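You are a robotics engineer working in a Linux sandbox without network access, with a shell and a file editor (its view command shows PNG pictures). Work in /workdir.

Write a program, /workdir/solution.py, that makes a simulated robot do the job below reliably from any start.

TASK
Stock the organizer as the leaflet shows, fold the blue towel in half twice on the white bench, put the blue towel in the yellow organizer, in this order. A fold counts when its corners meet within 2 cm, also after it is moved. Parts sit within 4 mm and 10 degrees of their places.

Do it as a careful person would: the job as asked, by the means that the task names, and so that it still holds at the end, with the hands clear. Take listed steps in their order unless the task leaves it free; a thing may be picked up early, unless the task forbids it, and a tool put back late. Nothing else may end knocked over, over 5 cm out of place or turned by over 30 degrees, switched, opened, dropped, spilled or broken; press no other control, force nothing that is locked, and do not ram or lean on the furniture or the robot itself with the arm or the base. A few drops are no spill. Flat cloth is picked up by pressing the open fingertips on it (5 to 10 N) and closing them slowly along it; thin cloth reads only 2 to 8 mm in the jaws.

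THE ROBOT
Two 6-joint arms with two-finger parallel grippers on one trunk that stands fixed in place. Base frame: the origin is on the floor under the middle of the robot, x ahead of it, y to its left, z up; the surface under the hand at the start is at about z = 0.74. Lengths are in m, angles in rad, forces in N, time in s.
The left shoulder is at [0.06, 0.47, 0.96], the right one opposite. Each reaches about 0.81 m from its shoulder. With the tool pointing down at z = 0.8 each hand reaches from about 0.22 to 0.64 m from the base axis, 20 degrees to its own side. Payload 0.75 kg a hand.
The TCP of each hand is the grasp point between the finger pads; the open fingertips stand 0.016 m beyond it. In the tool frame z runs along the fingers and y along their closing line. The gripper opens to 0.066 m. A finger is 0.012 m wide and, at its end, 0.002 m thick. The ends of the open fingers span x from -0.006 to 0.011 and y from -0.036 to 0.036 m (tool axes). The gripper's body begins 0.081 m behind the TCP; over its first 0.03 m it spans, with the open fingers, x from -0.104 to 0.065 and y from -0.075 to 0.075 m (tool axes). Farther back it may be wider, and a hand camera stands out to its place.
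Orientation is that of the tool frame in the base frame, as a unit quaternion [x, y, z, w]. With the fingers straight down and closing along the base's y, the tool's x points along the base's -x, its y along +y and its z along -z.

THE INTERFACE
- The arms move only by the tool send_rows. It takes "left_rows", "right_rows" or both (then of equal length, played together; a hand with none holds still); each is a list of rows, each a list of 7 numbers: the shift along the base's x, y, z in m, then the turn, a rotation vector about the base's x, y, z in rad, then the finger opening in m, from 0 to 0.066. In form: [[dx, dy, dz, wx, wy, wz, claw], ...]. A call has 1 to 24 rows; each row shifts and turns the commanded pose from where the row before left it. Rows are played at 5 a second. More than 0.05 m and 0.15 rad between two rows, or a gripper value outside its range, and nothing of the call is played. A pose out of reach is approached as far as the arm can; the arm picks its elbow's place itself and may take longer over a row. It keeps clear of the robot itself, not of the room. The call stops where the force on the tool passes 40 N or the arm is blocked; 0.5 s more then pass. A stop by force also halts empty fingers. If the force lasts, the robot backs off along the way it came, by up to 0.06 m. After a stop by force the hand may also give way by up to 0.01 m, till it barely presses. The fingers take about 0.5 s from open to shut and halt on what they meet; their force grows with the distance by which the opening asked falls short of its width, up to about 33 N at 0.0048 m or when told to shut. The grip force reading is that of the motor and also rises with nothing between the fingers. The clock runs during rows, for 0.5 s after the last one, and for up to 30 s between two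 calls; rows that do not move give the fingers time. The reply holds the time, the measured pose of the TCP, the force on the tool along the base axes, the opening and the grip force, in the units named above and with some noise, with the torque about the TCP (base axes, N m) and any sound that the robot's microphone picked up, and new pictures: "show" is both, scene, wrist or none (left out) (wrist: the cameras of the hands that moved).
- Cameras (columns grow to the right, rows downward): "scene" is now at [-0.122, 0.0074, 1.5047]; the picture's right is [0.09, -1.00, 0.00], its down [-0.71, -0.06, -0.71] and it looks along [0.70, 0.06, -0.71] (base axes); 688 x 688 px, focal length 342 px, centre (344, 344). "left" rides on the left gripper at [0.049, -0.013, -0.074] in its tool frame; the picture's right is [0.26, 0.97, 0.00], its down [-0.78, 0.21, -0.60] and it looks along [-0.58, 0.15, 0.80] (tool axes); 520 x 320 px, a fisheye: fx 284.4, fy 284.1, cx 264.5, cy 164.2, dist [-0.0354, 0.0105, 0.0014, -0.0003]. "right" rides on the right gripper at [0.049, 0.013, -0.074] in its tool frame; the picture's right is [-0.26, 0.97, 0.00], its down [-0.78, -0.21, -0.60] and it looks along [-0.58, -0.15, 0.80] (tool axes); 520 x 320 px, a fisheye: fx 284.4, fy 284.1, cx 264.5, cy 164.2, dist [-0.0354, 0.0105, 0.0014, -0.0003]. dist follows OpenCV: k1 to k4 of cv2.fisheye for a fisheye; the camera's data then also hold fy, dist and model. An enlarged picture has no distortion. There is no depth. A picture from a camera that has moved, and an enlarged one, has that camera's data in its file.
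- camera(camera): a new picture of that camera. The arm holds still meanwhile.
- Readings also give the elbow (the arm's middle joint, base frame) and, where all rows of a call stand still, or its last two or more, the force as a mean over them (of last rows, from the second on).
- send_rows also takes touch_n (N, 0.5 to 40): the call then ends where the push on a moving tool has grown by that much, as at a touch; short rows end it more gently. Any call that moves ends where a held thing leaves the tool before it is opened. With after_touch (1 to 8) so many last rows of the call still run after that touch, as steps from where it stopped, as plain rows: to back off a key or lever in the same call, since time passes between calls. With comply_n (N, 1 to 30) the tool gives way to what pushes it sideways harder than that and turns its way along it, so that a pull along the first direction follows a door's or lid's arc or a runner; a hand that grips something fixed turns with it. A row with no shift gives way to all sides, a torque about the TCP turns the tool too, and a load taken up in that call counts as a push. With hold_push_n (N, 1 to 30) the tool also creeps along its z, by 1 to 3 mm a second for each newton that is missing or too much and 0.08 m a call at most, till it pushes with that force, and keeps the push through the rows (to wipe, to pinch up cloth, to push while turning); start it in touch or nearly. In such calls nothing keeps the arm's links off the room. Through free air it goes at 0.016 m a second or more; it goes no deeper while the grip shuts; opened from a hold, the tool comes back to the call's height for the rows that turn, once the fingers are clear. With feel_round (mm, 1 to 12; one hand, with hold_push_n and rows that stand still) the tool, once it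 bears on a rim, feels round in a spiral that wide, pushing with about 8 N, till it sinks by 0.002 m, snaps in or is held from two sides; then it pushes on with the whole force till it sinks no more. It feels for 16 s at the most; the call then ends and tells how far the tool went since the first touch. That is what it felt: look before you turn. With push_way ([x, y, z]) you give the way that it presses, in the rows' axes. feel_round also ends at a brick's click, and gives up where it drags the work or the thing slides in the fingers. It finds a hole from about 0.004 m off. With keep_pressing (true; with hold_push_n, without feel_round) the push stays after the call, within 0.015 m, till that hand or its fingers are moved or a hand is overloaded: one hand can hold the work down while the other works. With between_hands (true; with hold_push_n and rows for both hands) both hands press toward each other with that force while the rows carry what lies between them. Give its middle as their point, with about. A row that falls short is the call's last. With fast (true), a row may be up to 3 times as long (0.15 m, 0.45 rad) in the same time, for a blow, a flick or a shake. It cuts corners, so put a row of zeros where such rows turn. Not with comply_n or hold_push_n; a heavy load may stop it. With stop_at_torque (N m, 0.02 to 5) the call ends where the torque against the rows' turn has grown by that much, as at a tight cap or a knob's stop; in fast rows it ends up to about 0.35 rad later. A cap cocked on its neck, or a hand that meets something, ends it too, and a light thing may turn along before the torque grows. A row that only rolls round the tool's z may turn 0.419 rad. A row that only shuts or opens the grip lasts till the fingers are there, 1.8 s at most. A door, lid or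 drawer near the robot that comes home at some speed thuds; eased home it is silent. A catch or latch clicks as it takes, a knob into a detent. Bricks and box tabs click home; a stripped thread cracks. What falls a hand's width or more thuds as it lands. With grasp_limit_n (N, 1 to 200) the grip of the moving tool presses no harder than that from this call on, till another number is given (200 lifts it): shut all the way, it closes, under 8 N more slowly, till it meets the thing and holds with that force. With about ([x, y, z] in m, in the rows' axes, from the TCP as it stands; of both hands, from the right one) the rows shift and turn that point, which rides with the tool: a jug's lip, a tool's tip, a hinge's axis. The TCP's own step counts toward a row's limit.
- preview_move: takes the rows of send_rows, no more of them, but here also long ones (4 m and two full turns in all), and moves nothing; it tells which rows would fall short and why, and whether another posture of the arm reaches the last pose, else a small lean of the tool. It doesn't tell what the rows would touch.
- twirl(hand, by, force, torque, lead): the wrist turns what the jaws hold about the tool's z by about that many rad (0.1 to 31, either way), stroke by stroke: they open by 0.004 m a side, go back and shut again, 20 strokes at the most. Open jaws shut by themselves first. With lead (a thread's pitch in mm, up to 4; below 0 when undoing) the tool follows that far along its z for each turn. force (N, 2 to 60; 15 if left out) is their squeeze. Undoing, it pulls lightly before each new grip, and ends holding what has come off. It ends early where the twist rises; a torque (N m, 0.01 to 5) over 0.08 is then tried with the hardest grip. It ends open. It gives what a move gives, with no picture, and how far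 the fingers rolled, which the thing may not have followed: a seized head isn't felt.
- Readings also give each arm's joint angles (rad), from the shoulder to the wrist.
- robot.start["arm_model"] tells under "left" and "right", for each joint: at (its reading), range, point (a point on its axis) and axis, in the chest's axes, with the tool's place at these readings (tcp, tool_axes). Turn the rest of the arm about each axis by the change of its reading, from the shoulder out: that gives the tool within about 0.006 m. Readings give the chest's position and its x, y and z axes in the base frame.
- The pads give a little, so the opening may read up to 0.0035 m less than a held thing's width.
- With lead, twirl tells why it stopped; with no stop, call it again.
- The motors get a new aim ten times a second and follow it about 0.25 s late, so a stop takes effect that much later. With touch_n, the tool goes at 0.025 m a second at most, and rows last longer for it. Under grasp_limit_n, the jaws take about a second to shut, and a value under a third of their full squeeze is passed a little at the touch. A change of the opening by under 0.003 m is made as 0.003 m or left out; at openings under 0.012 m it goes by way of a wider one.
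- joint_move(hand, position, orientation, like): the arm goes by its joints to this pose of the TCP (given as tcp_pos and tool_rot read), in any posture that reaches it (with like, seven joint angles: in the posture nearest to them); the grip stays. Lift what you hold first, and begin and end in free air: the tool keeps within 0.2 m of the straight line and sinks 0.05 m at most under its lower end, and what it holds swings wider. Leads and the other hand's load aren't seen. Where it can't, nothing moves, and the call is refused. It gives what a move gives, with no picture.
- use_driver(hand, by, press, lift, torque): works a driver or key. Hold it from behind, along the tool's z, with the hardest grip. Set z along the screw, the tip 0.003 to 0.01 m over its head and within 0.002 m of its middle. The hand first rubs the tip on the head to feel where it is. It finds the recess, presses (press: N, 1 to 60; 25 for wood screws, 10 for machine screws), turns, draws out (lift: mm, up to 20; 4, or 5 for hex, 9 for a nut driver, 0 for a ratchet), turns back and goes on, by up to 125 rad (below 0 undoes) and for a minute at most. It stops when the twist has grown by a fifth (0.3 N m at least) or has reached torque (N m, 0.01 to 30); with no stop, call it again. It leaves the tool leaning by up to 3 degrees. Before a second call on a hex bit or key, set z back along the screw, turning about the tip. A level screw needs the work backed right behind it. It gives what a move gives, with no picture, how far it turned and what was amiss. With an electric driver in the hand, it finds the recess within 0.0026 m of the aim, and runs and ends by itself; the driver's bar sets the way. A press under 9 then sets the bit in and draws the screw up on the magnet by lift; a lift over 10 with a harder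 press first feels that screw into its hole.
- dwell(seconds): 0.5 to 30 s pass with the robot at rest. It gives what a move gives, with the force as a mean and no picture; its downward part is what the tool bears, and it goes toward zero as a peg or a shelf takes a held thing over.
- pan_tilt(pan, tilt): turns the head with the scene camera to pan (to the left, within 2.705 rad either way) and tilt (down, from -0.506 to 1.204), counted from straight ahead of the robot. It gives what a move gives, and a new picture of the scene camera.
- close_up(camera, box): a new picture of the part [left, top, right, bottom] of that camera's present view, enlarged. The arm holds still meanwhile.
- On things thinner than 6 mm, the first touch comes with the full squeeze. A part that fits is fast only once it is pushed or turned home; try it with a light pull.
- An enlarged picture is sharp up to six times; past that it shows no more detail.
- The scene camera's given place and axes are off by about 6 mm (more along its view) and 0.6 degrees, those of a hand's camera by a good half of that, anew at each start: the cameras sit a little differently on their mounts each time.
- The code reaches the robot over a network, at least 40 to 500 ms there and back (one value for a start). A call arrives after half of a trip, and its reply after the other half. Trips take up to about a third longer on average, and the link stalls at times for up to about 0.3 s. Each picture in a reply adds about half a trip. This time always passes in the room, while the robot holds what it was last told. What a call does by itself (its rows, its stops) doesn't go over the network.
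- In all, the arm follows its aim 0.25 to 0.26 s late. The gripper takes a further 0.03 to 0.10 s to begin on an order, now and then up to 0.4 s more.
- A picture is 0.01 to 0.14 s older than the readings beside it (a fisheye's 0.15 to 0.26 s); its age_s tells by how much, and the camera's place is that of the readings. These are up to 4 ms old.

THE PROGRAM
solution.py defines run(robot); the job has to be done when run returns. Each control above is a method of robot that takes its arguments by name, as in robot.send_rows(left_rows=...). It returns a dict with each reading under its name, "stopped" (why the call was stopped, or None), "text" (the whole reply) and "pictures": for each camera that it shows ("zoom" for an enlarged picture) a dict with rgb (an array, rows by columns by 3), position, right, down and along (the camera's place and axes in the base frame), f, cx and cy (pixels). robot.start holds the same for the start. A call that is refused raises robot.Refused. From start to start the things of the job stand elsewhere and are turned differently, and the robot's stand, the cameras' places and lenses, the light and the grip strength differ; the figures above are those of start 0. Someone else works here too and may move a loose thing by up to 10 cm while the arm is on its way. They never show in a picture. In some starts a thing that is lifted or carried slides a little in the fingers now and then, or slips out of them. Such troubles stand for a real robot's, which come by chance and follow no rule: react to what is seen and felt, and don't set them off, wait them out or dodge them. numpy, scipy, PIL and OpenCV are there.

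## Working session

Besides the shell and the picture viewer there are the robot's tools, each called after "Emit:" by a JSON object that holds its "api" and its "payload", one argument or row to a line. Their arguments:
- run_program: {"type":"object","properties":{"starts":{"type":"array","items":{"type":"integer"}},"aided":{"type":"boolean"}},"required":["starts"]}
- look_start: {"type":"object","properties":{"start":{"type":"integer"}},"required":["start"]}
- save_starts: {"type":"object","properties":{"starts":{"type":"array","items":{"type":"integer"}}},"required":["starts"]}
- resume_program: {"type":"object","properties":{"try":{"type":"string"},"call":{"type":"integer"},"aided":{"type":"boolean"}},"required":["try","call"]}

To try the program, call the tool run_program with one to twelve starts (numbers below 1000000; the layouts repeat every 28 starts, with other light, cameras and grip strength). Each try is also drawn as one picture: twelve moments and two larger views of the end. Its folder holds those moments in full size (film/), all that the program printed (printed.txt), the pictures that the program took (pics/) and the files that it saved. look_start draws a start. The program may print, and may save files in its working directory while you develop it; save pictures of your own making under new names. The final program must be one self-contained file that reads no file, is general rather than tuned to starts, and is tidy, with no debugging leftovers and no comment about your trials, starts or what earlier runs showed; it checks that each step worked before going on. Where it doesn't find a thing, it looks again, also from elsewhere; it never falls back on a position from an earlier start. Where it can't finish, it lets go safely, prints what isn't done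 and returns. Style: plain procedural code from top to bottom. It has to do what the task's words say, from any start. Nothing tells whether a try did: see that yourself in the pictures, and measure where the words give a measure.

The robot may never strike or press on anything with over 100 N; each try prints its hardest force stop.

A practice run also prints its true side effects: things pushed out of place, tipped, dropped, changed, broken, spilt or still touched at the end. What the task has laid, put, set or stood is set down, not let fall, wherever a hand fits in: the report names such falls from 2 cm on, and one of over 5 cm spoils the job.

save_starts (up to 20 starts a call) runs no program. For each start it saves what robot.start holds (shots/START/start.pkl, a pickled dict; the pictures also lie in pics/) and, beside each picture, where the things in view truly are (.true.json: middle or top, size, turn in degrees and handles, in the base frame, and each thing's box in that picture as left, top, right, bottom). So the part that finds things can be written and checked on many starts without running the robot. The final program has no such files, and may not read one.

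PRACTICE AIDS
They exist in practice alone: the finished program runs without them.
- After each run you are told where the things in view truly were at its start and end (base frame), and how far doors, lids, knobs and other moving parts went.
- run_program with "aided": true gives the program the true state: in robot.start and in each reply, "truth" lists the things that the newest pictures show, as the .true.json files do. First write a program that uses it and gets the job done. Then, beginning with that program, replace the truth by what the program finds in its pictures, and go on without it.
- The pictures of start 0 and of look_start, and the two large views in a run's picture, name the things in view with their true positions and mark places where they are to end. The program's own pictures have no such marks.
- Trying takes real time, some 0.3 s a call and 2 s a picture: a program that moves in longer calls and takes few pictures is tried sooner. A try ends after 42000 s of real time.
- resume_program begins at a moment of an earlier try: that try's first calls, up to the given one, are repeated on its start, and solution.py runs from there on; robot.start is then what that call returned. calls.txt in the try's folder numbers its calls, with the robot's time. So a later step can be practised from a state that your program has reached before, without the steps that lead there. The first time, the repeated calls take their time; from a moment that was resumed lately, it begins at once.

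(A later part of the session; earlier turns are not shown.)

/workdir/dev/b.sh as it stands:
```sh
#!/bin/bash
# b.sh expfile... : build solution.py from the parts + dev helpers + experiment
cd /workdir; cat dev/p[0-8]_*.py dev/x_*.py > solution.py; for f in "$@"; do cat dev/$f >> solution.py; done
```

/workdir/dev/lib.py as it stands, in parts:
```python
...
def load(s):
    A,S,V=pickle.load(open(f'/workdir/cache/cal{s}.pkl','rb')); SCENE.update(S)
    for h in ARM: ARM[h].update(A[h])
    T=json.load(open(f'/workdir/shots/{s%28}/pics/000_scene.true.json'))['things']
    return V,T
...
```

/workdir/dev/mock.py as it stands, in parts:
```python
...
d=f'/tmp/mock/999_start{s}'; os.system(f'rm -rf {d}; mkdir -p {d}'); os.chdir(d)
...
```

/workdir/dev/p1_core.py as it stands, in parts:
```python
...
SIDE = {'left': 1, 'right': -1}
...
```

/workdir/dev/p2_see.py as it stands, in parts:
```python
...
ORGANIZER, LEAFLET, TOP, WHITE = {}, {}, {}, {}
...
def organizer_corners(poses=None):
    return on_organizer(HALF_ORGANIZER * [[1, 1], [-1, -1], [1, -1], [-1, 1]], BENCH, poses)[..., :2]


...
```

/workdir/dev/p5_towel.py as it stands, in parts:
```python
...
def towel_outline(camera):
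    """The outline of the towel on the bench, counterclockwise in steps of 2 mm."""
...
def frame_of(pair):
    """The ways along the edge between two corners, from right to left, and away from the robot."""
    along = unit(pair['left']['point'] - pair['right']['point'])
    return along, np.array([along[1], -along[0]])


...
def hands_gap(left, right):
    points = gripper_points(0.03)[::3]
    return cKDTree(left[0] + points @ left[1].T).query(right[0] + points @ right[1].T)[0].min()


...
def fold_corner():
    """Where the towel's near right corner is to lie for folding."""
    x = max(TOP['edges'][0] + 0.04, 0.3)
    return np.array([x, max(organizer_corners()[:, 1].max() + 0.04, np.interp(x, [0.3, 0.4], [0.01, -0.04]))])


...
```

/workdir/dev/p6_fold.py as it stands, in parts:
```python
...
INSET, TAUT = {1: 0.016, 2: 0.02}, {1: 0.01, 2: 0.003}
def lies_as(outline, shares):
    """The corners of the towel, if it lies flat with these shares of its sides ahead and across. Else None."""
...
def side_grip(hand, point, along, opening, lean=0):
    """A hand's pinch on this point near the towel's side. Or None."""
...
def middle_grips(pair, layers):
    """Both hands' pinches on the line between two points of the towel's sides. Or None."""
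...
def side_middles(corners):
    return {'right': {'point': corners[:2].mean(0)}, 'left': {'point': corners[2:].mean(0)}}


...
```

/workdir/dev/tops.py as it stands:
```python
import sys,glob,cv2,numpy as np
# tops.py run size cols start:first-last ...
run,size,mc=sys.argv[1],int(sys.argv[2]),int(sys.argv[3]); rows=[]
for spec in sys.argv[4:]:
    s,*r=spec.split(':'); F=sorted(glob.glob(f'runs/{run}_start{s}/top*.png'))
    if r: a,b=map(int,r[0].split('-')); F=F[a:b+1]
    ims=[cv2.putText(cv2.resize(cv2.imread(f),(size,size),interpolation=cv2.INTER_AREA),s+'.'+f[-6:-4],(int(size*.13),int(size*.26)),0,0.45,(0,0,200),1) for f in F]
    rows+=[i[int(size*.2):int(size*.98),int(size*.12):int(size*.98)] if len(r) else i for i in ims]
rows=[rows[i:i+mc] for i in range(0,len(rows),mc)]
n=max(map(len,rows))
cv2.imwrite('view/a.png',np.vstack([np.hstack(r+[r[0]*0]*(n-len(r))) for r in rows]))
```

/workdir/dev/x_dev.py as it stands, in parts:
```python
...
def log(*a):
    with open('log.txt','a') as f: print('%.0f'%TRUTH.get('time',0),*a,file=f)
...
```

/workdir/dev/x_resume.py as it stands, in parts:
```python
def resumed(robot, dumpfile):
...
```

View /workdir/view/a.png

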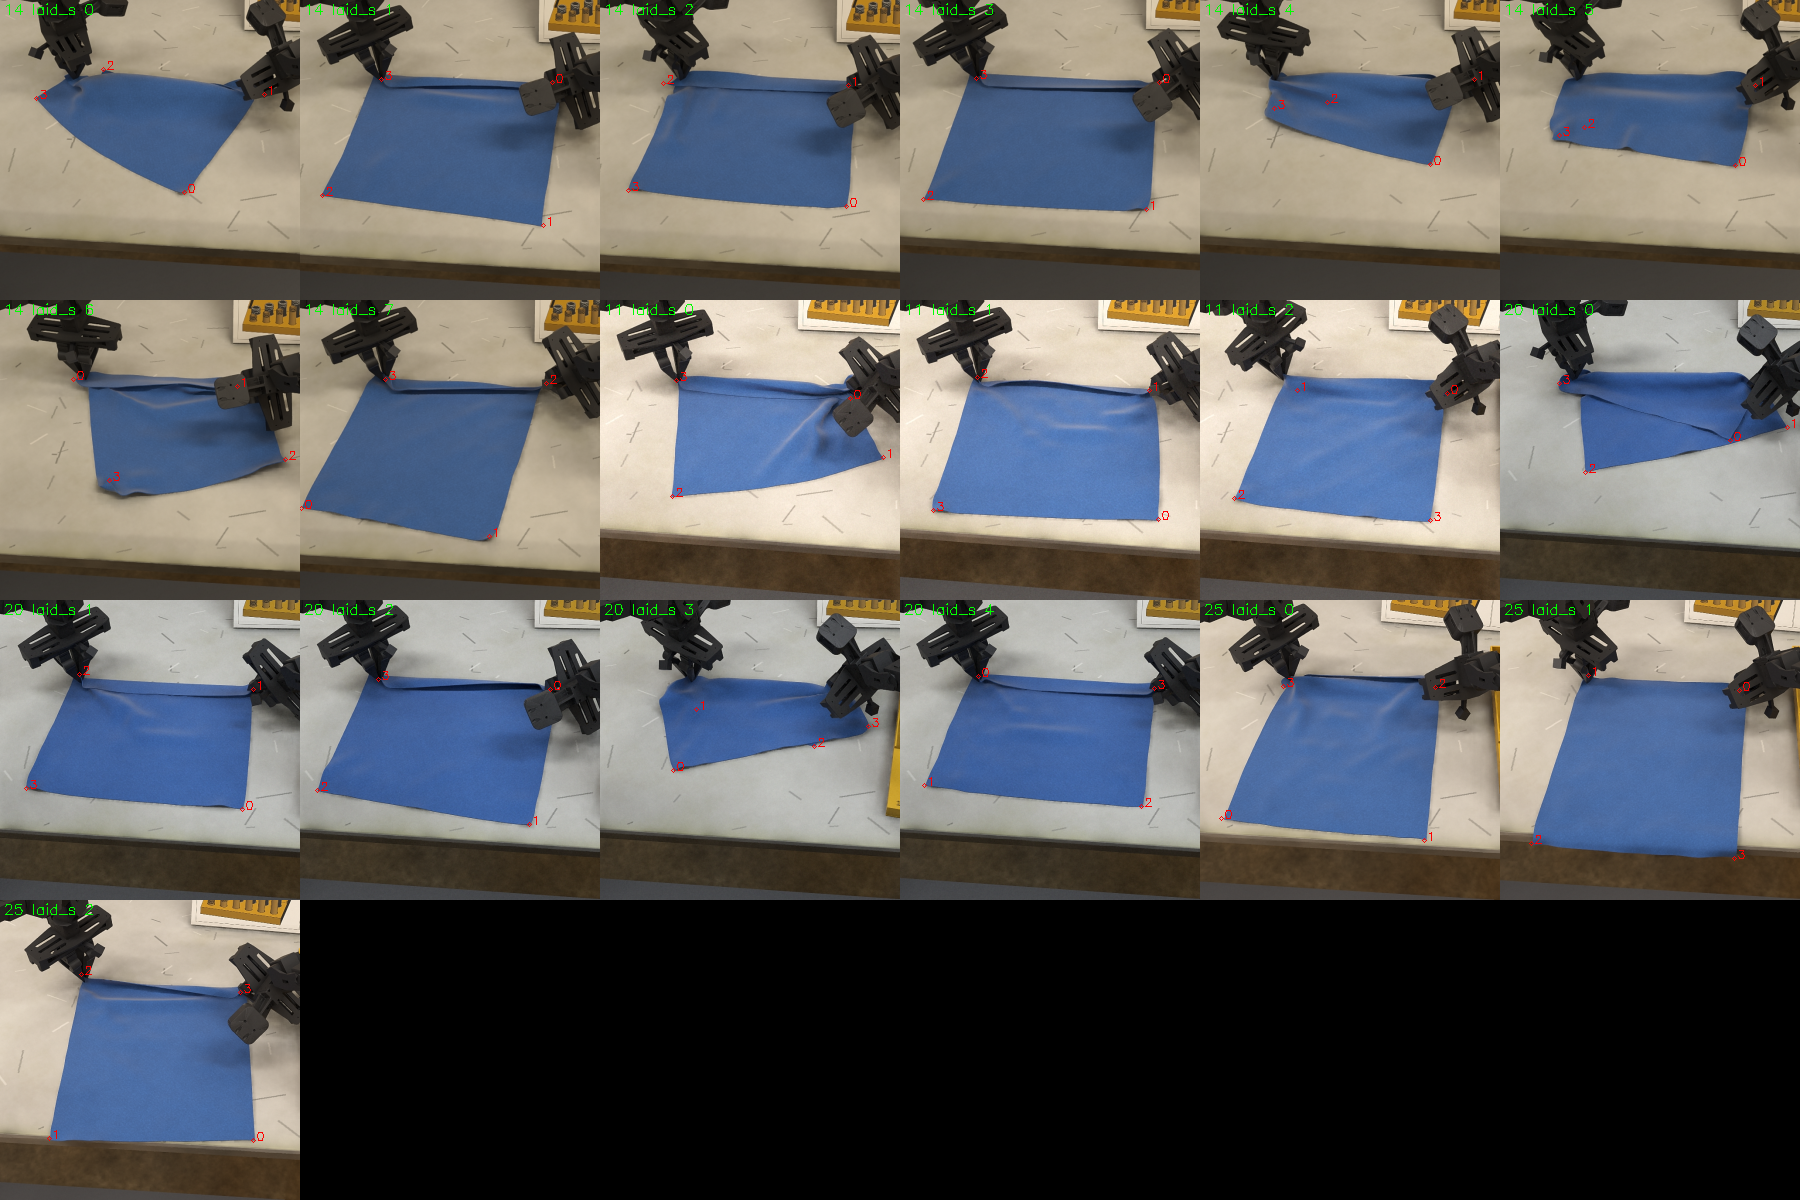

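```bash
cd /workdir; cat > dev/t28.py <<'E'

def run(robot):
    resumed(robot, '118_start9/top15.pkl')
    print('edges', TOP['edges'], 'org', organizer_corners()[:, 1].max(), fold_corner())
    for layers, breadth in ((2, 0.148), (2, 0.166), (1, 0.297), (1, 0.333)):
        print(layers, breadth)
        for y in (-0.06, -0.04, -0.02, 0.0, 0.02, 0.04):
            row = ''
            for x in np.arange(0.40, 0.60, 0.01):
                pair = {'right': {'point': np.array([x, y])}, 'left': {'point': np.array([x, y + breadth])}}
                if middle_grips(pair, layers): row += '#'
                else:
                    g = {h: side_grip(h, pair[h]['point'] - SIDE[h] * INSET[layers] * np.array([0, 1]), np.array([0, 1]), 0.05, l * (layers - 1)) for h, l in (('left', .25), ('right', .72))}
                    row += 'B' if not any(g.values()) else 'L' if not g['left'] else 'R' if not g['right'] else 'g'
            print('%5.2f' % y, row)
E
dev/b.sh t28.py; python3 dev/mock.py 9 | tail -32; grep -n "^BODY" -A6 dev/p1_core.py dev/p2_see.py dev/p3_stock.py | head -30
```

```text
edges [ 0.342 -0.528 -0.764] org -0.08940803385978352 [ 0.382 -0.031]
2 0.148
-0.06 ####################
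-0.04 ###################R
-0.02 #################RRR
 0.00 #################RRR
 0.02 ###################R
 0.04 #################RRR
2 0.166
-0.06 ####################
-0.04 ###################R
-0.02 #################RRR
 0.00 #################RRR
 0.02 ##################RR
 0.04 ################gRRR
1 0.297
-0.06 ####################
-0.04 ###################R
-0.02 ##################RR
 0.00 ################RRRR
 0.02 ###################R
 0.04 #################RRR
1 0.333
-0.06 ####################
-0.04 ###################R
-0.02 ##################RR
 0.00 ################RRRR
 0.02 ###################R
 0.04 #################RRR
mock ok: calls 2 sim s 0 pics 1
dev/p3_stock.py:6:BODY = [((0, 0, -0.096), (0.03, 0.075, 0.015)), ((0.056, 0, -0.082), (0.011, 0.025, 0.011)),
dev/p3_stock.py-7-        ((-0.07, 0, -0.12), (0.034, 0.025, 0.025)), ((0, 0, -0.16), (0.04, 0.035, 0.05))]
dev/p3_stock.py-8-MAP = level_grid((0.55, 0.05), 0.8, 0.002)[200:-200]
dev/p3_stock.py-9-MARGINS = {0.002: np.inf, 0.005: 3.0, 0.009: 1.0, 0.015: 0.3}    # what it costs to come closer to a thing
dev/p3_stock.py-10-
dev/p3_stock.py-11-
dev/p3_stock.py-12-def gripper_points(opening):
```

```bash
cd /workdir; cat > dev/t28.py <<'E'

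def run(robot):
    resumed(robot, '118_start9/top15.pkl')
    for k in (13, 14, 15, 16):
        D = pickle.load(open('/workdir/runs/118_start9/top%d.pkl' % k, 'rb'))
        c = lies_as(towel_outline(D['cam']), [1, 0.5]); pair = side_middles(c); along, ahead = frame_of(pair)
        print(pair, middle_grips(pair, 2) is not None)
        for leans in [(0.25, 0.6), (0.25, 0.72), (0.35, 0.72)]:
            g = {hand: side_grip(hand, pair[hand]['point'] - SIDE[hand] * INSET[2] * along, along, 0.05, lean) for hand, lean in zip(('left', 'right'), leans)}
            print('  ', [(round(float(v['yaw']), 2), round(float(v['lean']), 2)) if v else None for v in g.values()], all(g.values()) and hands_gap(g['left']['pose'], g['right']['pose']))
E
dev/b.sh t28.py; python3 dev/mock.py 9 | tail -32
```

```text
{'right': {'point': array([ 0.4965, -0.0276])}, 'left': {'point': array([0.5134, 0.1152])}} False
   [(-1.69, 0.28), (1.45, 0.6)] 0.01576337806587852
   [(-1.69, 0.28), (1.45, 0.64)] 0.018588710881809356
   [(-1.69, 0.34), (1.45, 0.64)] 0.01819394353801984
{'right': {'point': array([ 0.5115, -0.0271])}, 'left': {'point': array([0.507 , 0.1172])}} False
   [(-1.54, 0.26), (1.6, 0.64)] 0.017917740533693837
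   [(-1.54, 0.26), (1.6, 0.64)] 0.017917740533693813
   [(-1.54, 0.34), (1.6, 0.64)] 0.01854294200915209
{'right': {'point': array([ 0.5108, -0.0255])}, 'left': {'point': array([0.509, 0.119])}} False
   [(-1.56, 0.26), (1.58, 0.64)] 0.017965772238406987
   [(-1.56, 0.26), (1.58, 0.64)] 0.017965772238406966
   [(-1.56, 0.34), (1.58, 0.64)] 0.018647131189370194
{'right': {'point': array([ 0.5139, -0.0277])}, 'left': {'point': array([0.5079, 0.1173])}} False
   [(-1.53, 0.26), (1.61, 0.64)] 0.018163004853380415
   [(-1.53, 0.26), (1.61, 0.64)] 0.018163004853380387
   [(-1.53, 0.34), (1.61, 0.64)] 0.019056642479334772
mock ok: calls 2 sim s 0 pics 1
```

```bash
cd /workdir; python3 dev/tops.py 118 400 4 24:10-11 24:13-14 24:16-17 14:24-24 14:27-27; cp view/a.png view/b.png; grep -E "half|LOOK" runs/118_start24/log.txt; python3 dev/tops.py 117 300 7 24:0-20
```

```text
27 LOOK area 0.68
290 LOOK area 0.32
531 LOOK area 0.72
693 LOOK area 0.85
693    half [0, 3] [286] ([20, 1], [13]) [312]
860 LOOK area 0.80
```

View /workdir/view/b.png

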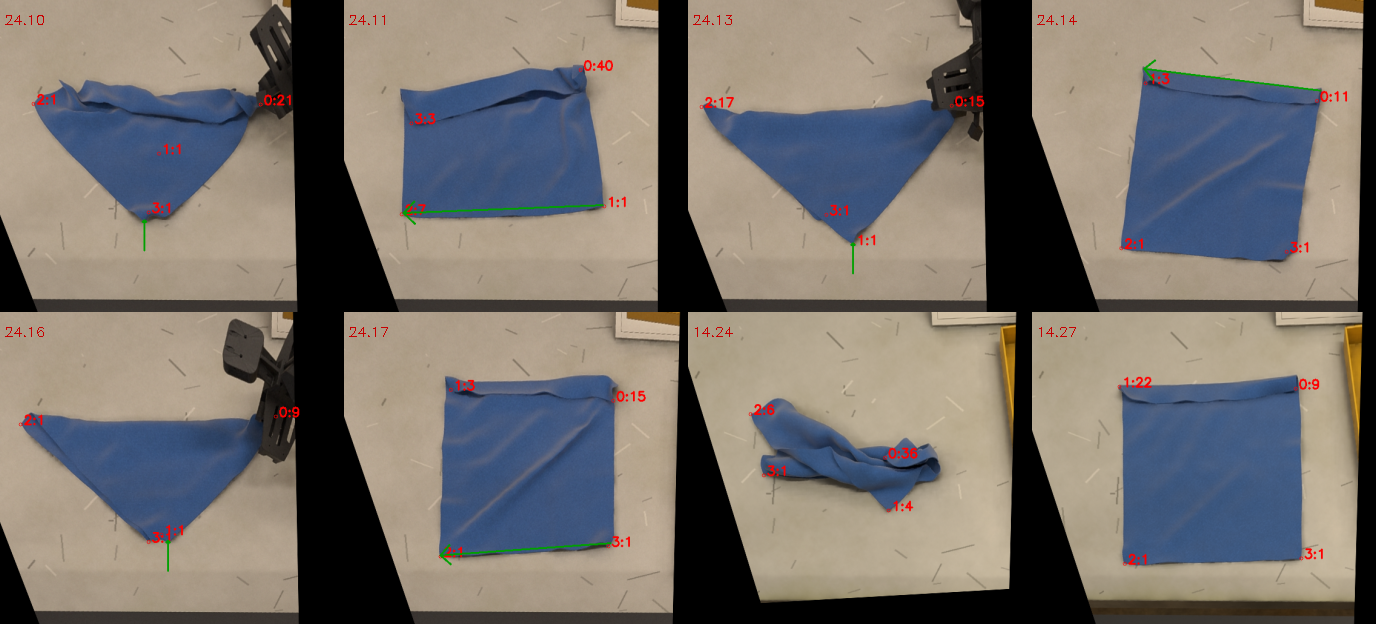

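View /workdir/view/a.png

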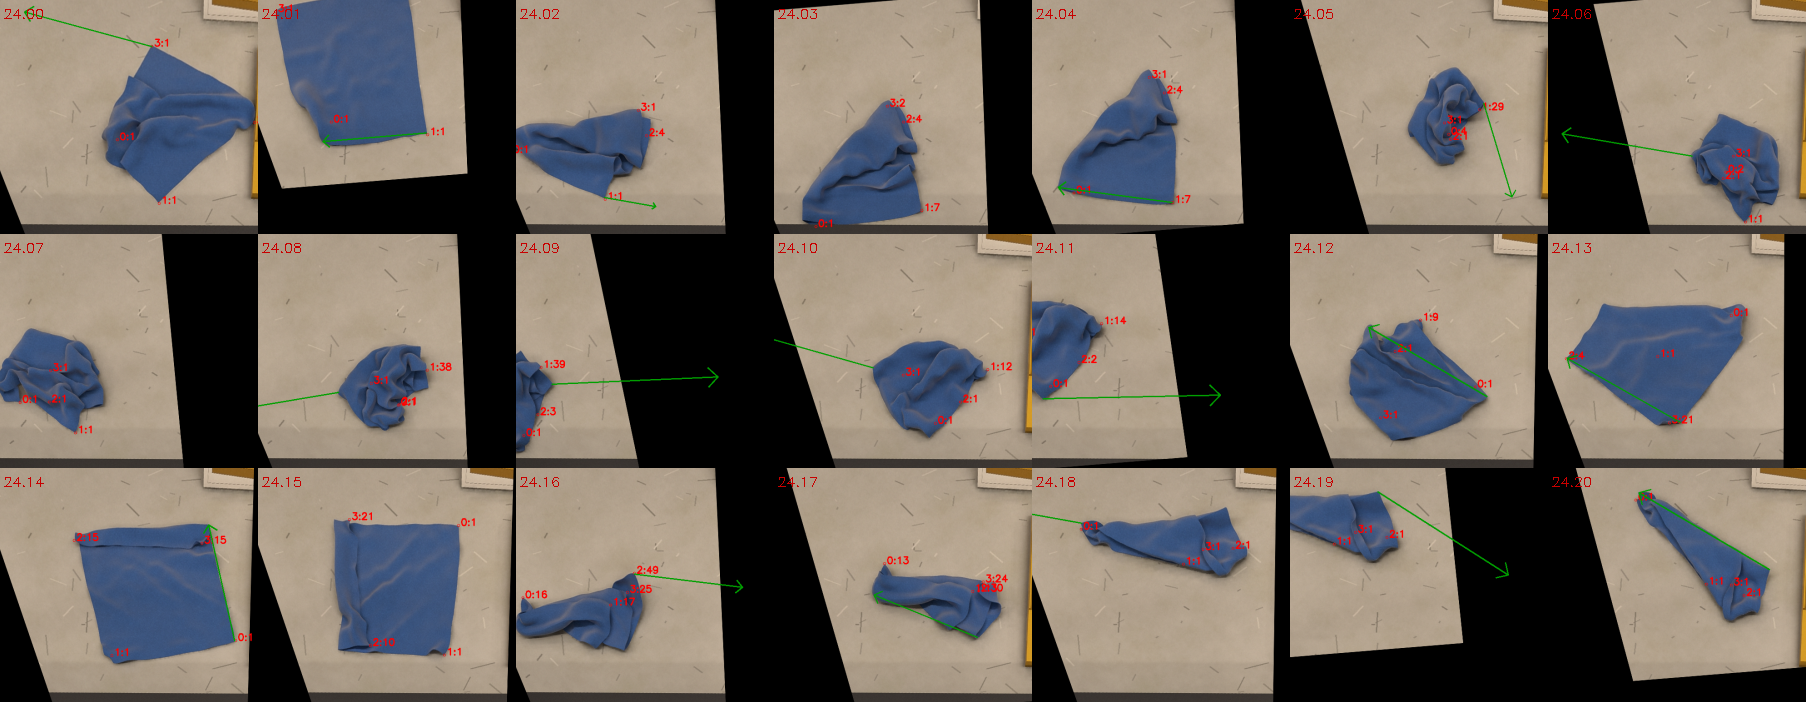

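```bash
cd /workdir; python3 - <<'E'
import glob,re
for d in sorted(glob.glob('runs/117_start*'),key=lambda s:int(s.split('start')[1])):
    cur=None
    for l in open(d+'/log.txt'):
        if ' TOP ' in l:
            if cur and 'spread' in cur: print(cur,'->',' '.join(l.split()[3:6])[:16])
            cur=d[-7:].replace('start','')+' '+l.split()[2]+' '+l.split()[4] if ' pair ' in l else None
        elif cur is not None:
            if ' closed ' in l:
                m=re.findall(r"\('(\w)\w+', ([\d.]+), '(c\d\[.*?\])'",l)
                if m and float(m[0][1])>0: cur+=' %s%s'%(m[0][0],m[0][2])
            if '  spread' in l: cur+=' spread'+l.split()[2]
            if ' part ' in l: cur+=' %s/%s'%(l.split()[2].strip('[]'),l.split()[3].strip('[]'))
            if 'laid' in l: cur+=' LAID'
E
```

```text
_5 3 0.66 rc3[-4,2,3] lc0[16,2,7] spread[331] 296/11 304/8 300/-4 LAID -> fold 0.97 [599,
_5 12 0.27 rc0[0,2,4] lc3[-26,6,3] spread[280] 227/14 242/15 254/12 265/11 276/11 293/17 306/12 321/16 315/-6 -> drag 0.11 0.47
_5 14 0.30 rc3[12,30,2] lc2[23,-7,-8] spread[284] 267/13 277/10 290/14 304/14 320/16 312/-8 -> drag 0.12 0.32
_5 16 0.61 rc3[-48,10,16] lc2[-22,22,16] spread[288] 250/15 261/11 275/13 283/9 278/-5 LAID -> pair 0.61 0.75
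_5 17 0.61 rc0[4,-7,13] lc1[0,-1,22] spread[289] 262/13 273/11 284/10 298/15 312/14 326/14 321/-5 -> shake 0.03 0.5
_5 20 0.22 rc3[-65,-59,17] lc1[0,1,30] spread[336] 301/15 315/14 309/-6 LAID -> pair 0.40 0.65
_5 21 0.40 rc3[0,-3,16] lc0[-1,-6,15] spread[319] 302/13 313/10 328/15 318/-10 -> drag 0.05 0.37
10 1 0.49 rc2[8,-3,18] lc1[-2,-4,-2] spread[282] 278/13 293/15 306/13 316/10 310/-6 LAID -> fold 1.0 [322,
10 6 0.48 rc3[-13,16,1] lc0[26,17,4] spread[299] -> drag 0.05 0.37
10 9 0.44 rc3[10,-10,16] lc0[-1,0,6] spread[262] 242/12 257/15 271/14 286/15 301/14 307/6 303/-4 LAID -> fold 0.99 [577,
10 19 0.16 rc0[12,8,6] lc1[-3,-1,21] spread[249] 222/14 238/16 253/15 264/11 270/6 267/-4 LAID -> fold 0.96 [615,
10 25 0.54 rc3[-13,17,16] lc2[19,27,5] spread[294] 236/14 247/11 251/4 248/-3 LAID -> pair 0.88 0.86
11 1 0.57 rc0[20,20,-3] lc3[0,-1,-1] spread[302] 281/14 296/15 307/11 315/8 310/-4 LAID -> pair 0.87 0.7
11 2 0.87 rc1[2,2,-1] lc2[-2,-2,5] spread[327] 302/14 315/13 309/-6 LAID -> fold 0.99 [335,
11 16 0.23 rc2[1,4,-3] lc0[-85,60,0] spread[262] 233/16 250/17 265/15 279/14 293/14 306/13 319/13 314/-5 -> drag 0.00 0.43
12 1 0.35 rc2[-42,24,22] lc1[-1,-1,-2] spread[237] 210/15 226/15 237/11 250/14 259/8 255/-4 LAID -> pair 0.57 0.65
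12 2 0.57 rc3[-3,42,-3] lc0[0,-1,1] spread[249] 220/14 227/7 223/-4 LAID -> pair 0.62 0.76
12 3 0.62 rc2[-34,34,-4] lc1[0,0,-1] spread[262] 237/16 250/13 260/10 273/13 284/12 300/16 313/13 327/14 320/-8 -> drag 0.05 0.23
12 15 0.23 rc0[-1,53,-3] lc2[-12,-21,8] spread[289] 279/11 293/14 307/14 322/15 316/-6 LAID -> drag 0.16 0.56
12 18 0.75 rc3[-3,0,-1] lc2[4,5,9] spread[290] 267/12 275/8 270/-5 LAID -> fold 0.99 [312,
12 21 0.23 rc3[-24,-6,-3] lc1[-4,-3,14] spread[277] 239/13 247/8 243/-5 LAID -> pair 0.98 0.82
12 22 0.98 rc3[-2,0,-1] lc2[-1,0,3] spread[295] 271/12 277/6 272/-5 LAID -> fold 0.99 [312,
14 1 0.47 rc1[-23,-14,8] lc3[-55,90,-7] spread[312] 280/15 294/14 309/15 324/14 317/-6 LAID -> pair 0.42 0.58
14 2 0.42 rc0[0,-9,16] lc3[-1,-2,-1] spread[319] 297/12 305/8 301/-4 LAID -> fold 0.99 [611,
14 5 0.86 rc1[2,-2,0] lc3[-21,20,-11] spread[328] 293/13 301/7 296/-5 LAID -> pair 0.89 0.87
14 6 0.89 rc0[-1,1,23] lc3[-2,-2,-1] spread[331] 302/14 311/9 323/11 319/-4 LAID -> pair 0.87 0.89
14 7 0.87 rc1[1,0,-1] lc2[-2,-1,6] spread[332] 302/13 313/11 331/17 324/-7 -> drag 0.06 0.37
14 9 0.28 rc1[5,-29,21] lc3[14,-33,3] spread[328] 282/15 297/14 311/15 325/13 318/-7 LAID -> pair 0.57 0.53
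14 10 0.57 rc0[1,-3,-2] lc3[-1,1,-2] spread[302] -> drag 0.13 0.48
14 12 0.51 rc1[-3,-6,5] lc2[-23,-89,3] spread[308] 276/14 290/14 305/15 316/11 310/-5 LAID -> shake 0.39 0.58
14 19 0.07 rc1[5,14,22] lc0[-20,12,15] spread[302] 279/16 288/9 284/-4 LAID -> pair 0.34 0.74
14 20 0.34 rc2[-3,2,13] lc3[-6,-10,10] spread[285] 275/14 285/10 293/8 289/-5 LAID -> pair 0.44 0.87
15 1 0.54 rc1[-24,-4,8] lc2[3,0,12] spread[303] 294/13 305/11 315/10 311/-4 LAID -> fold 0.96 [352,
15 10 0.41 rc2[57,49,-1] lc1[-3,1,24] spread[337] 297/13 311/14 324/13 319/-5 LAID -> pair 0.40 0.47
15 11 0.40 rc3[-3,-1,15] lc1[-5,-4,19] spread[328] 293/15 308/15 324/16 317/-8 LAID -> drag 0.07 0.51
15 13 0.77 rc0[-1,3,16] lc1[0,-1,21] spread[292] 263/13 272/9 268/-4 LAID -> fold 0.9 [546,
15 20 0.36 rc1[3,-2,4] lc0[0,0,3] spread[275] 257/11 264/7 261/-3 LAID -> fold 0.99 [619,
16 1 0.40 rc0[39,-3,-4] lc3[-2,1,-1] spread[274] 262/13 275/13 285/10 297/13 306/9 306/-1 LAID -> pair 0.97 0.8
16 2 0.97 rc1[-3,1,8] lc2[-2,-1,5] spread[334] 301/15 317/16 310/-7 LAID -> fold 0.99 [262,
16 13 0.15 rc3[44,9,-4] lc1[-39,-32,-2] spread[287] 278/14 292/14 306/14 320/14 314/-6 LAID -> pair 0.78 0.62
16 14 0.78 rc3[-1,0,5] lc2[0,1,2] spread[287] 267/14 279/12 290/11 298/8 293/-5 LAID -> fold 1.0 [255,
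16 23 0.33 rc0[-10,3,9] lc2[22,31,-4] spread[257] 228/15 243/15 258/16 274/15 289/15 303/14 318/15 310/-8 LAID -> drag 0.28 0.4
17 6 0.52 rc1[-6,-1,1] lc0[-2,7,15] spread[274] 259/14 269/10 276/7 272/-4 LAID -> fold 0.91 [569,
17 16 0.18 rc0[0,-2,3] lc1[-37,-15,-1] spread[279] 249/15 265/15 280/15 291/12 301/10 309/8 304/-5 LAID -> pair 0.64 0.61
17 17 0.64 rc3[-19,-22,13] lc2[-2,0,2] spread[289] 249/12 262/14 271/9 267/-4 LAID -> fold 0.98 [328,
20 1 0.27 rc0[47,-2,-1] lc3[-2,0,0] spread[265] 238/14 253/15 267/13 282/15 296/15 310/14 324/14 317/-7 -> drag 0.00 0.36
20 5 0.15 rc1[-38,-28,-3] lc3[-9,29,-1] spread[323] 297/15 312/15 326/14 320/-6 LAID -> pair 0.80 0.58
20 6 0.80 rc1[-7,0,12] lc2[-6,-7,19] spread[329] 301/12 307/6 303/-4 LAID -> pair 0.85 0.84
20 7 0.85 rc0[-2,2,7] lc3[-2,0,-1] spread[329] 301/15 310/9 305/-4 LAID -> fold 0.99 [622,
20 15 0.26 rc0[-91,37,0] lc1[4,-71,1] spread[254] 222/15 236/14 246/10 254/8 250/-4 LAID -> pair 0.45 0.54
20 16 0.45 rc3[-10,1,16] lc0[-5,-6,15] spread[320] 301/15 311/10 316/5 313/-3 LAID -> pair 0.94 0.84
20 17 0.94 rc2[0,1,-1] lc1[-2,1,-1] spread[332] 298/14 309/11 316/7 312/-4 LAID -> fold 0.97 [353,
22 1 0.24 rc2[-14,5,18] lc3[15,-1,-1] spread[271] 247/13 256/9 263/6 260/-3 LAID -> fold 0.99 [290,
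22 11 0.32 rc0[87,86,-4] lc2[108,-82,-1] spread[295] 269/12 276/7 272/-4 LAID -> pair 0.79 0.49
22 12 0.79 rc0[-6,0,0] lc2[-3,0,5] spread[292] 257/13 268/10 275/8 272/-4 LAID -> fold 0.99 [306,
24 1 0.18 rc1[-7,-19,14] lc0[35,2,-6] spread[228] 204/15 216/12 228/12 242/14 256/15 272/16 287/15 302/15 318/16 309/-9 -> drag 0.00 0.37
24 4 0.42 rc1[-8,-7,32] lc0[-21,-22,-10] spread[252] 207/12 220/12 233/13 247/14 263/16 277/14 293/16 307/14 324/17 316/-9 -> drag 0.03 0.21
24 12 0.23 rc0[21,6,-2] lc2[-10,-29,-8] spread[301] 251/15 268/17 282/14 297/15 309/12 320/10 314/-6 LAID -> pair 0.27 0.7
24 13 0.27 rc3[-21,4,5] lc2[0,1,4] spread[286] 244/10 252/8 249/-4 LAID -> pair 0.37 0.82
24 14 0.37 rc0[2,-1,2] lc3[-19,16,25] spread[261] 230/13 242/12 249/7 245/-4 LAID -> shake 0.33 0.75
24 17 0.21 rc2[63,-17,29] lc0[54,-33,1] spread[246] 226/14 241/15 256/16 270/14 283/12 292/9 287/-5 LAID -> drag 0.13 0.3
25 1 0.31 rc2[-6,4,9] lc3[29,0,-3] spread[285] 239/14 250/11 257/7 253/-4 LAID -> fold 0.95 [331,
25 11 0.54 rc0[-6,-6,0] lc1[3,1,12] spread[283] 257/14 266/9 261/-5 LAID -> fold 0.99 [597,
25 17 0.29 rc0[0,0,3] lc2[5,-4,11] spread[285] 269/17 281/12 288/7 284/-4 LAID -> fold 1.0 [302,
```

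```bash
cd /workdir; python3 - <<'E'
import glob,re
for d in sorted(glob.glob('runs/118_start*'),key=lambda s:int(s.split('start')[1])):
    cur=None
    for l in open(d+'/log.txt'):
        w=l.split()
        if ' TOP ' in l and w[3]!='end':
            if cur: print(cur,'-> %ds'%(int(w[0])-t0),' '.join(w[3:6])[:15])
            cur=d[-7:].replace('start','')+'.'+w[2]+' '+w[3][0]+w[5] if w[3] in('hang','pair') else None; t0=int(w[0])
        elif cur is not None:
            if ' TOP ' in l: cur+=' E'
            if ' closed ' in l:
                m=re.findall(r"\('(\w)\w+', ([\d.]+), '(c\d)\[(.*?)\]'",l)
                if m: cur+=' %s%s:%d'%(m[0][0],m[0][2][1],sum(int(v)**2 for v in m[0][3].split(',')[:2])**.5) if float(m[0][1])>0 else ' x'
            if ' taut ' in l: cur+=' T'+w[2].strip('[]')+('!' if min(eval(''.join(w[3:5])))<0.00085 else '')
E
```

```text
_6.0 h0.31 l2:5 E E E E E r0:39 T386 E l1:3 -> 152s hang 0.19 0.41
_6.7 h0.41 l3:1 E r1:1 T359 E l2:2 T289 -> 128s hang 0.00 0.33
_6.10 h0.33 l3:21 E E E r1:12 T357 E x x x x E l3:27 T343 E x x x x -> 280s hang 0.23 0.51
_6.17 h0.51 l0:3 E E E r2:34 T382 E l3:2 T270 -> 143s pull 0.20 0.79
_9.0 h0.3 l1:33 E r3:38 T284 E l0:0 T378 E l1:1 T268 -> 176s hang 0.00 0.37
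_9.4 h0.37 l1:17 E E r2:30 T289 E l0:1 T384 E l3:5 T239 -> 177s pair 0.45 0.59
_9.9 p0.59 r0:6 l3:27 T294 -> 67s pull 0.00 0.93
_9.17 h0.51 l3:62 E E E E E E -> 81s hang 0.00 0.25
_9.24 h0.25 l0:6 E r3:14 T377 E l2:3 T252 -> 125s pull 0.13 0.75
10.0 h0.37 l2:2 E r0:21 T377 E l3:2 T304 -> 119s pair 0.73 0.71
10.3 p0.71 r1:3 l2:5 T328 -> 52s fold 0.99 [307,
10.10 h0.27 r3:16 E l2:14 l2:9 T387 E l3:4 T300 -> 125s pair 0.42 0.67
10.13 p0.67 r1:21 l2:5 T222 -> 58s pair 0.28 0.77
10.14 p0.77 -> 8s hang 0.13 0.77
10.15 h0.77 l2:2 E x r0:5 T378 E l1:1 T261 -> 131s hang 0.03 0.43
10.18 h0.43 l1:13 E r3:35 T368 E x x x x E x l1:88 T256 E x x l0:27 T181 -> 243s hang 0.00 0.63
12.0 h0.27 l3:65 E r1:28 T385 E x x x x E l3:8 T350 E l2:0 T247 -> 230s hang 0.07 0.59
12.5 h0.59 l2:22 E r0:2 T377 E l1:2 T280 -> 106s fold 0.89 [588,
12.13 h0.26 l2:22 E r1:21 T384 E l0:1 T238 -> 111s fold 0.95 [606,
13.0 h0.31 l2:2 E r1:10 T232 E E E E E -> 122s hang 0.00 0.28
13.7 h0.28 l1:42 E E E E E E -> 78s hang 0.00 0.28
13.14 h0.28 l0:1 E E r2:33 T375 E l3:2 T234 -> 142s pull 0.27 0.61
13.19 p0.6 r1:26 l0:1 T231 -> 68s pull 0.00 0.83
13.21 p0.91 r3:5 l0:3 T374! E x r2:46 T379 E l3:1 T215 -> 192s hang 0.05 0.48
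13.24 h0.48 l3:24 E r1:56 T360 E l0:4 T189 -> 128s pair 0.40 0.54
13.27 p0.54 r2:91 l1:101 T255 -> 62s pair 0.37 0.52
14.0 h0.32 l3:3 E r1:26 T379 E l2:3 T346 E l3:5 T383 E l3:1 T379 E l2:2 T380 E l3:1 -> 291s hang 0.28 0.52
14.7 h0.52 l2:14 E r0:32 T311 E l3:2 T293 -> 111s hang 0.00 0.35
14.10 h0.35 l0:51 E E E E E E -> 76s hang 0.00 0.25
14.17 h0.25 l1:97 -> 35s hang 0.00 0.32
14.18 h0.32 l3:8 E r1:48 T261 E l2:1 T373 E l3:1 T384! E l2:2 T350 E l3:2 -> 236s hang 0.26 0.26
14.24 h0.26 l2:5 E r0:8 T377 E l1:3 T276 -> 124s fold 0.89 [585,
18.0 h0.27 l3:2 E r1:7 T386 E l2:2 T319 -> 109s pair 0.48 0.81
18.3 p0.81 r0:46 l3:0 T198 -> 54s hang 0.00 0.62
18.4 h0.62 l2:2 E r0:46 T374 E l3:1 T328 -> 118s hang 0.31 0.39
18.7 h0.39 l2:49 E r0:10 T375 E l1:2 T267 -> 112s pair 0.37 0.9
18.10 p0.9 r3:3 l2:2 T265 -> 55s fold 0.99 [304,
18.17 h0.26 r1:10 E x l1:26 T168 E x x E E E x E x l2:2 -> 190s hang 0.25 0.36
19.0 h0.36 l2:3 E r0:20 T307 E l3:2 T383 E l0:10 T386! E l3:3 T382 E l0:2 -> 256s hang 0.00 0.56
19.6 h0.56 l0:1 E r2:1 T374 E l1:0 T300 -> 110s pair 0.34 0.87
19.9 p0.87 r3:5 l0:11 T306 -> 50s fold 0.99 [613,
19.14 h0.27 l2:24 E r0:4 T386 E l3:1 T379! E r1:8 T377 E l2:3 T297 -> 196s fold 0.95 [391,
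21.0 h0.19 x x -> 38s hang 0.00 0.19
21.1 h0.19 l2:25 E r3:33 T272 E l2:3 T281 -> 111s hang 0.08 0.29
21.4 h0.29 l2:5 E r0:102 T309 E x x x x E x E x x E E l2:7 -> 248s pair 0.44 0.29
21.11 p0.29 r0:51 l2:0 T332 E l3:2 T380 E l0:4 T190 -> 148s pull 0.00 0.77
21.15 h0.7 l3:5 E r1:24 T381 E l2:4 T257 -> 116s pair 0.84 0.6
21.18 p0.6 r0:48 l3:1 T266 -> 64s hang 0.29 0.64
21.19 h0.64 l2:1 E r0:3 T382 E l3:1 T289 -> 113s hang 0.08 0.4
24.0 h0.73 l3:12 E r1:50 T329 E l0:3 T356 E l3:3 T352 E l0:5 T378 E l0:17 -> 263s hang 0.15 0.35
24.6 h0.35 l2:7 E r0:14 T380 E l1:1 T376! E l2:58 T379 E l3:5 T312 -> 241s pair 0.74 0.71
24.11 p0.71 r1:8 l2:2 T377! E r0:7 T373 E l1:0 T270 -> 162s pair 0.71 0.88
24.14 p0.88 r0:22 l1:25 T384! E l2:5 T375 E l1:11 T256 -> 167s pair 0.74 0.83
26.0 h0.32 l3:3 E r1:6 T379 E l2:2 T314 -> 108s pair 0.27 0.84
26.3 p0.84 r0:48 l3:4 T228 -> 65s hang 0.14 0.71
26.4 h0.71 l2:1 E r3:1 T375! E l2:9 T292 E l3:8 T235 -> 163s hang 0.09 0.33
26.8 h0.33 l3:38 E E r0:24 T232 E l2:2 T363 E l1:0 T191 -> 160s pair 0.47 0.44
26.13 p0.44 r2:2 l1:21 T375 E E E E E E -> 123s hang 0.00 0.36
26.20 h0.36 l1:20 E r3:44 T379 E l0:1 T384! E r2:25 T379 E l1:4 T276 -> 217s hang 0.00 0.3
27.0 h0.37 l3:0 E r1:12 T384 E l0:4 T385! E l3:55 T366 E l0:3 T277 -> 201s fold 0.99 [608,
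27.8 p0.49 r2:24 x x l0:6 T267 -> 90s hang 0.33 0.48
27.9 h0.48 l1:3 E r3:63 T381 E l0:2 T354 E l1:1 T380 E l0:12 T351 E x x l2:19 T156 -> 256s pair 0.36 0.82
27.15 p0.82 r0:3 l1:11 T282 -> 61s fold 0.99 [583,
```

```bash
cd /workdir; cat dev/x_dev.py; cat dev/x_par.py; cat dev/e60.py; sed -n '/^def stock_organizer/,$p' dev/p3_stock.py
```

```text
import pickle, os, time, json
LOG=[]; TRUTH={}
_note=note
def note(reply):
    if reply.get('truth'):
        for t in reply['truth']:
            if 'nipple' not in t['name'] and 'centre' in t: TRUTH[t['name']]=t
        TRUTH['all']=reply['truth']
    if 'time' in reply: TRUTH['time']=reply['time']
    return _note(reply)
def log(*a):
    with open('log.txt','a') as f: print('%.0f'%TRUTH.get('time',0),*a,file=f)
np.set_printoptions(precision=4,suppress=True,linewidth=200)
def start_no(): return int(os.getcwd().split('start')[-1].split('_')[0])
def cached_calibrate(robot):
    note(robot.start); fn='/workdir/cache/cal%d.pkl'%start_no()
    if os.path.exists(fn):
        follow(robot, {hand: line(hand, tcp(hand), parked(hand), 0.045) for hand in ARM})
        pic = note(robot.pan_tilt(pan=0.08, tilt=0.85))['pictures']['scene']
        A,S,V=pickle.load(open(fn,'rb')); SCENE.update(S); SCENE['picture']=pic
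        for h in ARM: ARM[h]['error']=A[h]['error']; ARM[h]['fingers']=A[h]['fingers']
        return V
    t0=time.time(); V=calibrate(robot); log('cal',time.time()-t0,[len(V[h]) for h in V],SCENE['error'],[ARM[h]['error'] for h in ARM])
    pickle.dump((ARM,SCENE,V),open(fn,'wb')); pickle.dump(TRUTH,open(fn.replace('cal','truth'),'wb'))
    follow(robot, {hand: line(hand, tcp(hand), (tcp(hand)[0]+[0,0,0.1],tool(0)), 0.045) for hand in ARM})
    follow(robot, {hand: line(hand, tcp(hand), parked(hand), 0.045) for hand in ARM})
    return V
def corners(): return np.array(TRUTH['blue towel']['own_corners'])

_send=send
def send(robot,commands,grips,**o):
    t0=TRUTH.get('time',0); r=_send(robot,commands,grips,**o); n=len(next(iter(commands.values())))
    if n<5 and r['time']-t0>5.5 and not o.get('hold_push_n') and not o.get('touch_n'): log('  SLOW %.1f'%(r['time']-t0),r['text'][:260].replace('\n',' | '))
    if r['stopped']: log('  STOP',r['stopped'][11:82],r['left_wrist_force'],r['right_wrist_force'])
    return r
SHOT=[0]
def truth_box():
    o=TRUTH['yellow organizer']; a=np.radians(o['yaw']+90)
    return {'middle':np.array(o['centre'][:2]),'yaw':a}
KEPT=[0]
def keep(tag,hand,view,nipple,held=None):
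    cam={k:v for k,v in view.items() if k not in('colour','classes')}
    pickle.dump(dict(tag=tag,hand=hand,cam=cam,mount=ARM[hand]['camera']|{'rgb':None},pose=tcp(hand),width=ARM[hand]['width'],k=NIPPLES.index(nipple) if False else [n is nipple for n in NIPPLES].index(True),held=held,nipples=[dict(n) for n in NIPPLES],org=ORGANIZER['pose'],white=dict(WHITE),truth=TRUTH.get('all')),open('k%03d_%s.pkl'%(KEPT[0],tag),'wb')); KEPT[0]+=1
def log_truth():
    out=[]
    for n in NIPPLES:
        T=[t for t in TRUTH.get('all',[]) if t['name'].startswith(n['kind']) and abs(t['size'][2]-n['length'])<0.003]
        out.append(n['state'][:2]+(':%d/%d'%(1e3*norm(np.array(T[0]['centre'])-n['middle']),T[0]['tilt']) if T and n['middle'] is not None else ''))
    log('TRUTH',*out)
def begin(robot):
    V = cached_calibrate(robot)
    for h in ARM: ARM[h]['camera'] = mounted(hand_view(robot, h), tcp(h))
    WHITE.update(scene=white_of(SCENE['bench']), left=white_of(V['left']), right=white_of(V['right']))
    find_bench([read_view(c, 'scene') for c in SCENE['bench']])
    H = cv2.dilate(ARM['right']['fingers'].astype(np.uint8), np.ones((5, 5)))
    return [read_view(c, 'right', H) for c in V['right']]
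def keep_views(views,tag='s'):
    pickle.dump(dict(views=[{k:v for k,v in w.items() if k not in('colour','classes')}|{'seen':w['colour'][...,3]>0.5} for w in views],nipples=[dict(n) for n in NIPPLES],org=ORGANIZER['pose'],white=dict(WHITE),top=dict(TOP),truth=TRUTH.get('all')),open(tag+'%03d.pkl'%KEPT[0],'wb'))
def experiment(robot): pass
LIMIT=[1e9]
_follow=follow
def follow(robot,paths,grip=None,**o):
    if TRUTH.get('time',0)>LIMIT[0]: LIMIT[0]=1e9; raise GiveUp('time limit')
    return _follow(robot,paths,grip,**o)

VAR = ['']; PAR = dict(in1=(0.016, 0.016), in2=(0.02, 0.02), near1=(0.001, 0.001), near2=(0.001, -0.004), push1=12, push2=15, pr=19, in3=0.016, taut=(0.01, 0.003))
def pop():
    Q = json.load(open('/workdir/dev/queue.json'))
    if 'mock' not in os.getcwd(): json.dump(Q[1:], open('/workdir/dev/queue.json', 'w'))
    return Q[int(os.environ.get('V', 0))]
def show(robot, tag):
    outline = look_at_towel(robot); snap(tag); log(tag, spread4(), true_gaps(), box_of(outline)); return outline

_seat = seat; DROPPED = []; DROPS = {1: {4: 'here'}, 10: {9: 'here'}, 20: {2: (0.03, -0.05, 0.55)}, 25: {8: 'here'}}; SPAN = 640
def seat(robot, hand, nipple, held, axes):
    k = [n is nipple for n in NIPPLES].index(True); where = DROPS.get(start_no(), {}).get(k)
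    if where and k not in DROPPED:
        DROPPED.append(k); p, A = tcp(hand); foot = point_of(hand, foot_of(nipple, held))
        if where != 'here': foot = on_organizer(where[:2], 0); foot[2] = ground(foot); A = axes
        A2 = A @ rot_y(0.55 if where == 'here' else where[2])
        travel(robot, hand, (foot + 0.016 * UP - A2 @ foot_of(nipple, held), A2), height_map(), nipple_outline(nipple, *held)); log('DROP')
        hold_still(robot, hand, [OPEN] * 4); return let_go_of(robot, hand, nipple, 'lost')
    return _seat(robot, hand, nipple, held, axes)
def run(robot):
    views = begin(robot); LIMIT[0] = TRUTH['time'] + SPAN
    try: stock_organizer(robot, views)
    except GiveUp as e: log('GIVEUP', e)
    log_truth(); keep('final', 'right', scene_look(robot, (0.5, -0.1), 0.35), NIPPLES[0])
    pickle.dump((ARM, SCENE, NIPPLES, ORGANIZER, LEAFLET, TOP, WHITE), open('state.pkl', 'wb'))
def stock_organizer(robot, hand_views):
    """Puts the nipples into their holes. Those that aren't found or can't be gripped are tried again after the others."""
    views = look_over_bench(robot)
    find_nipples(views + hand_views, ['standing'])
    log('FOUND', ORGANIZER, LEAFLET); log_truth(); experiment(robot)
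    for _ in range(4):
        missing = 0
        for _ in range(50):
            if len(in_state('lost')) > missing:
                log('SEARCH'); search_nipples(robot, hand_views); log_truth()
                missing = len(in_state('lost'))
            if not in_state('loose'):
                break
            nipple, plan = next_move()
            nipple['moves'] += 1
            if plan is not None and nipple['moves'] <= 10:
                move_nipple(robot, nipple, plan, hand_views)
                continue
            log('NOPLAN', nipple['name'])
            if nipple['moves'] > 10 or not rake(robot, nipple):
                nipple['not_at'].append(nipple['middle'][:2])
            nipple['state'] = 'lost'
        check_nipples(robot, look_over_bench(robot))
        if len(in_state('seated')) == len(NIPPLES):
            return
        for nipple in NIPPLES:
            nipple.update(not_at=[], moves=0)
```

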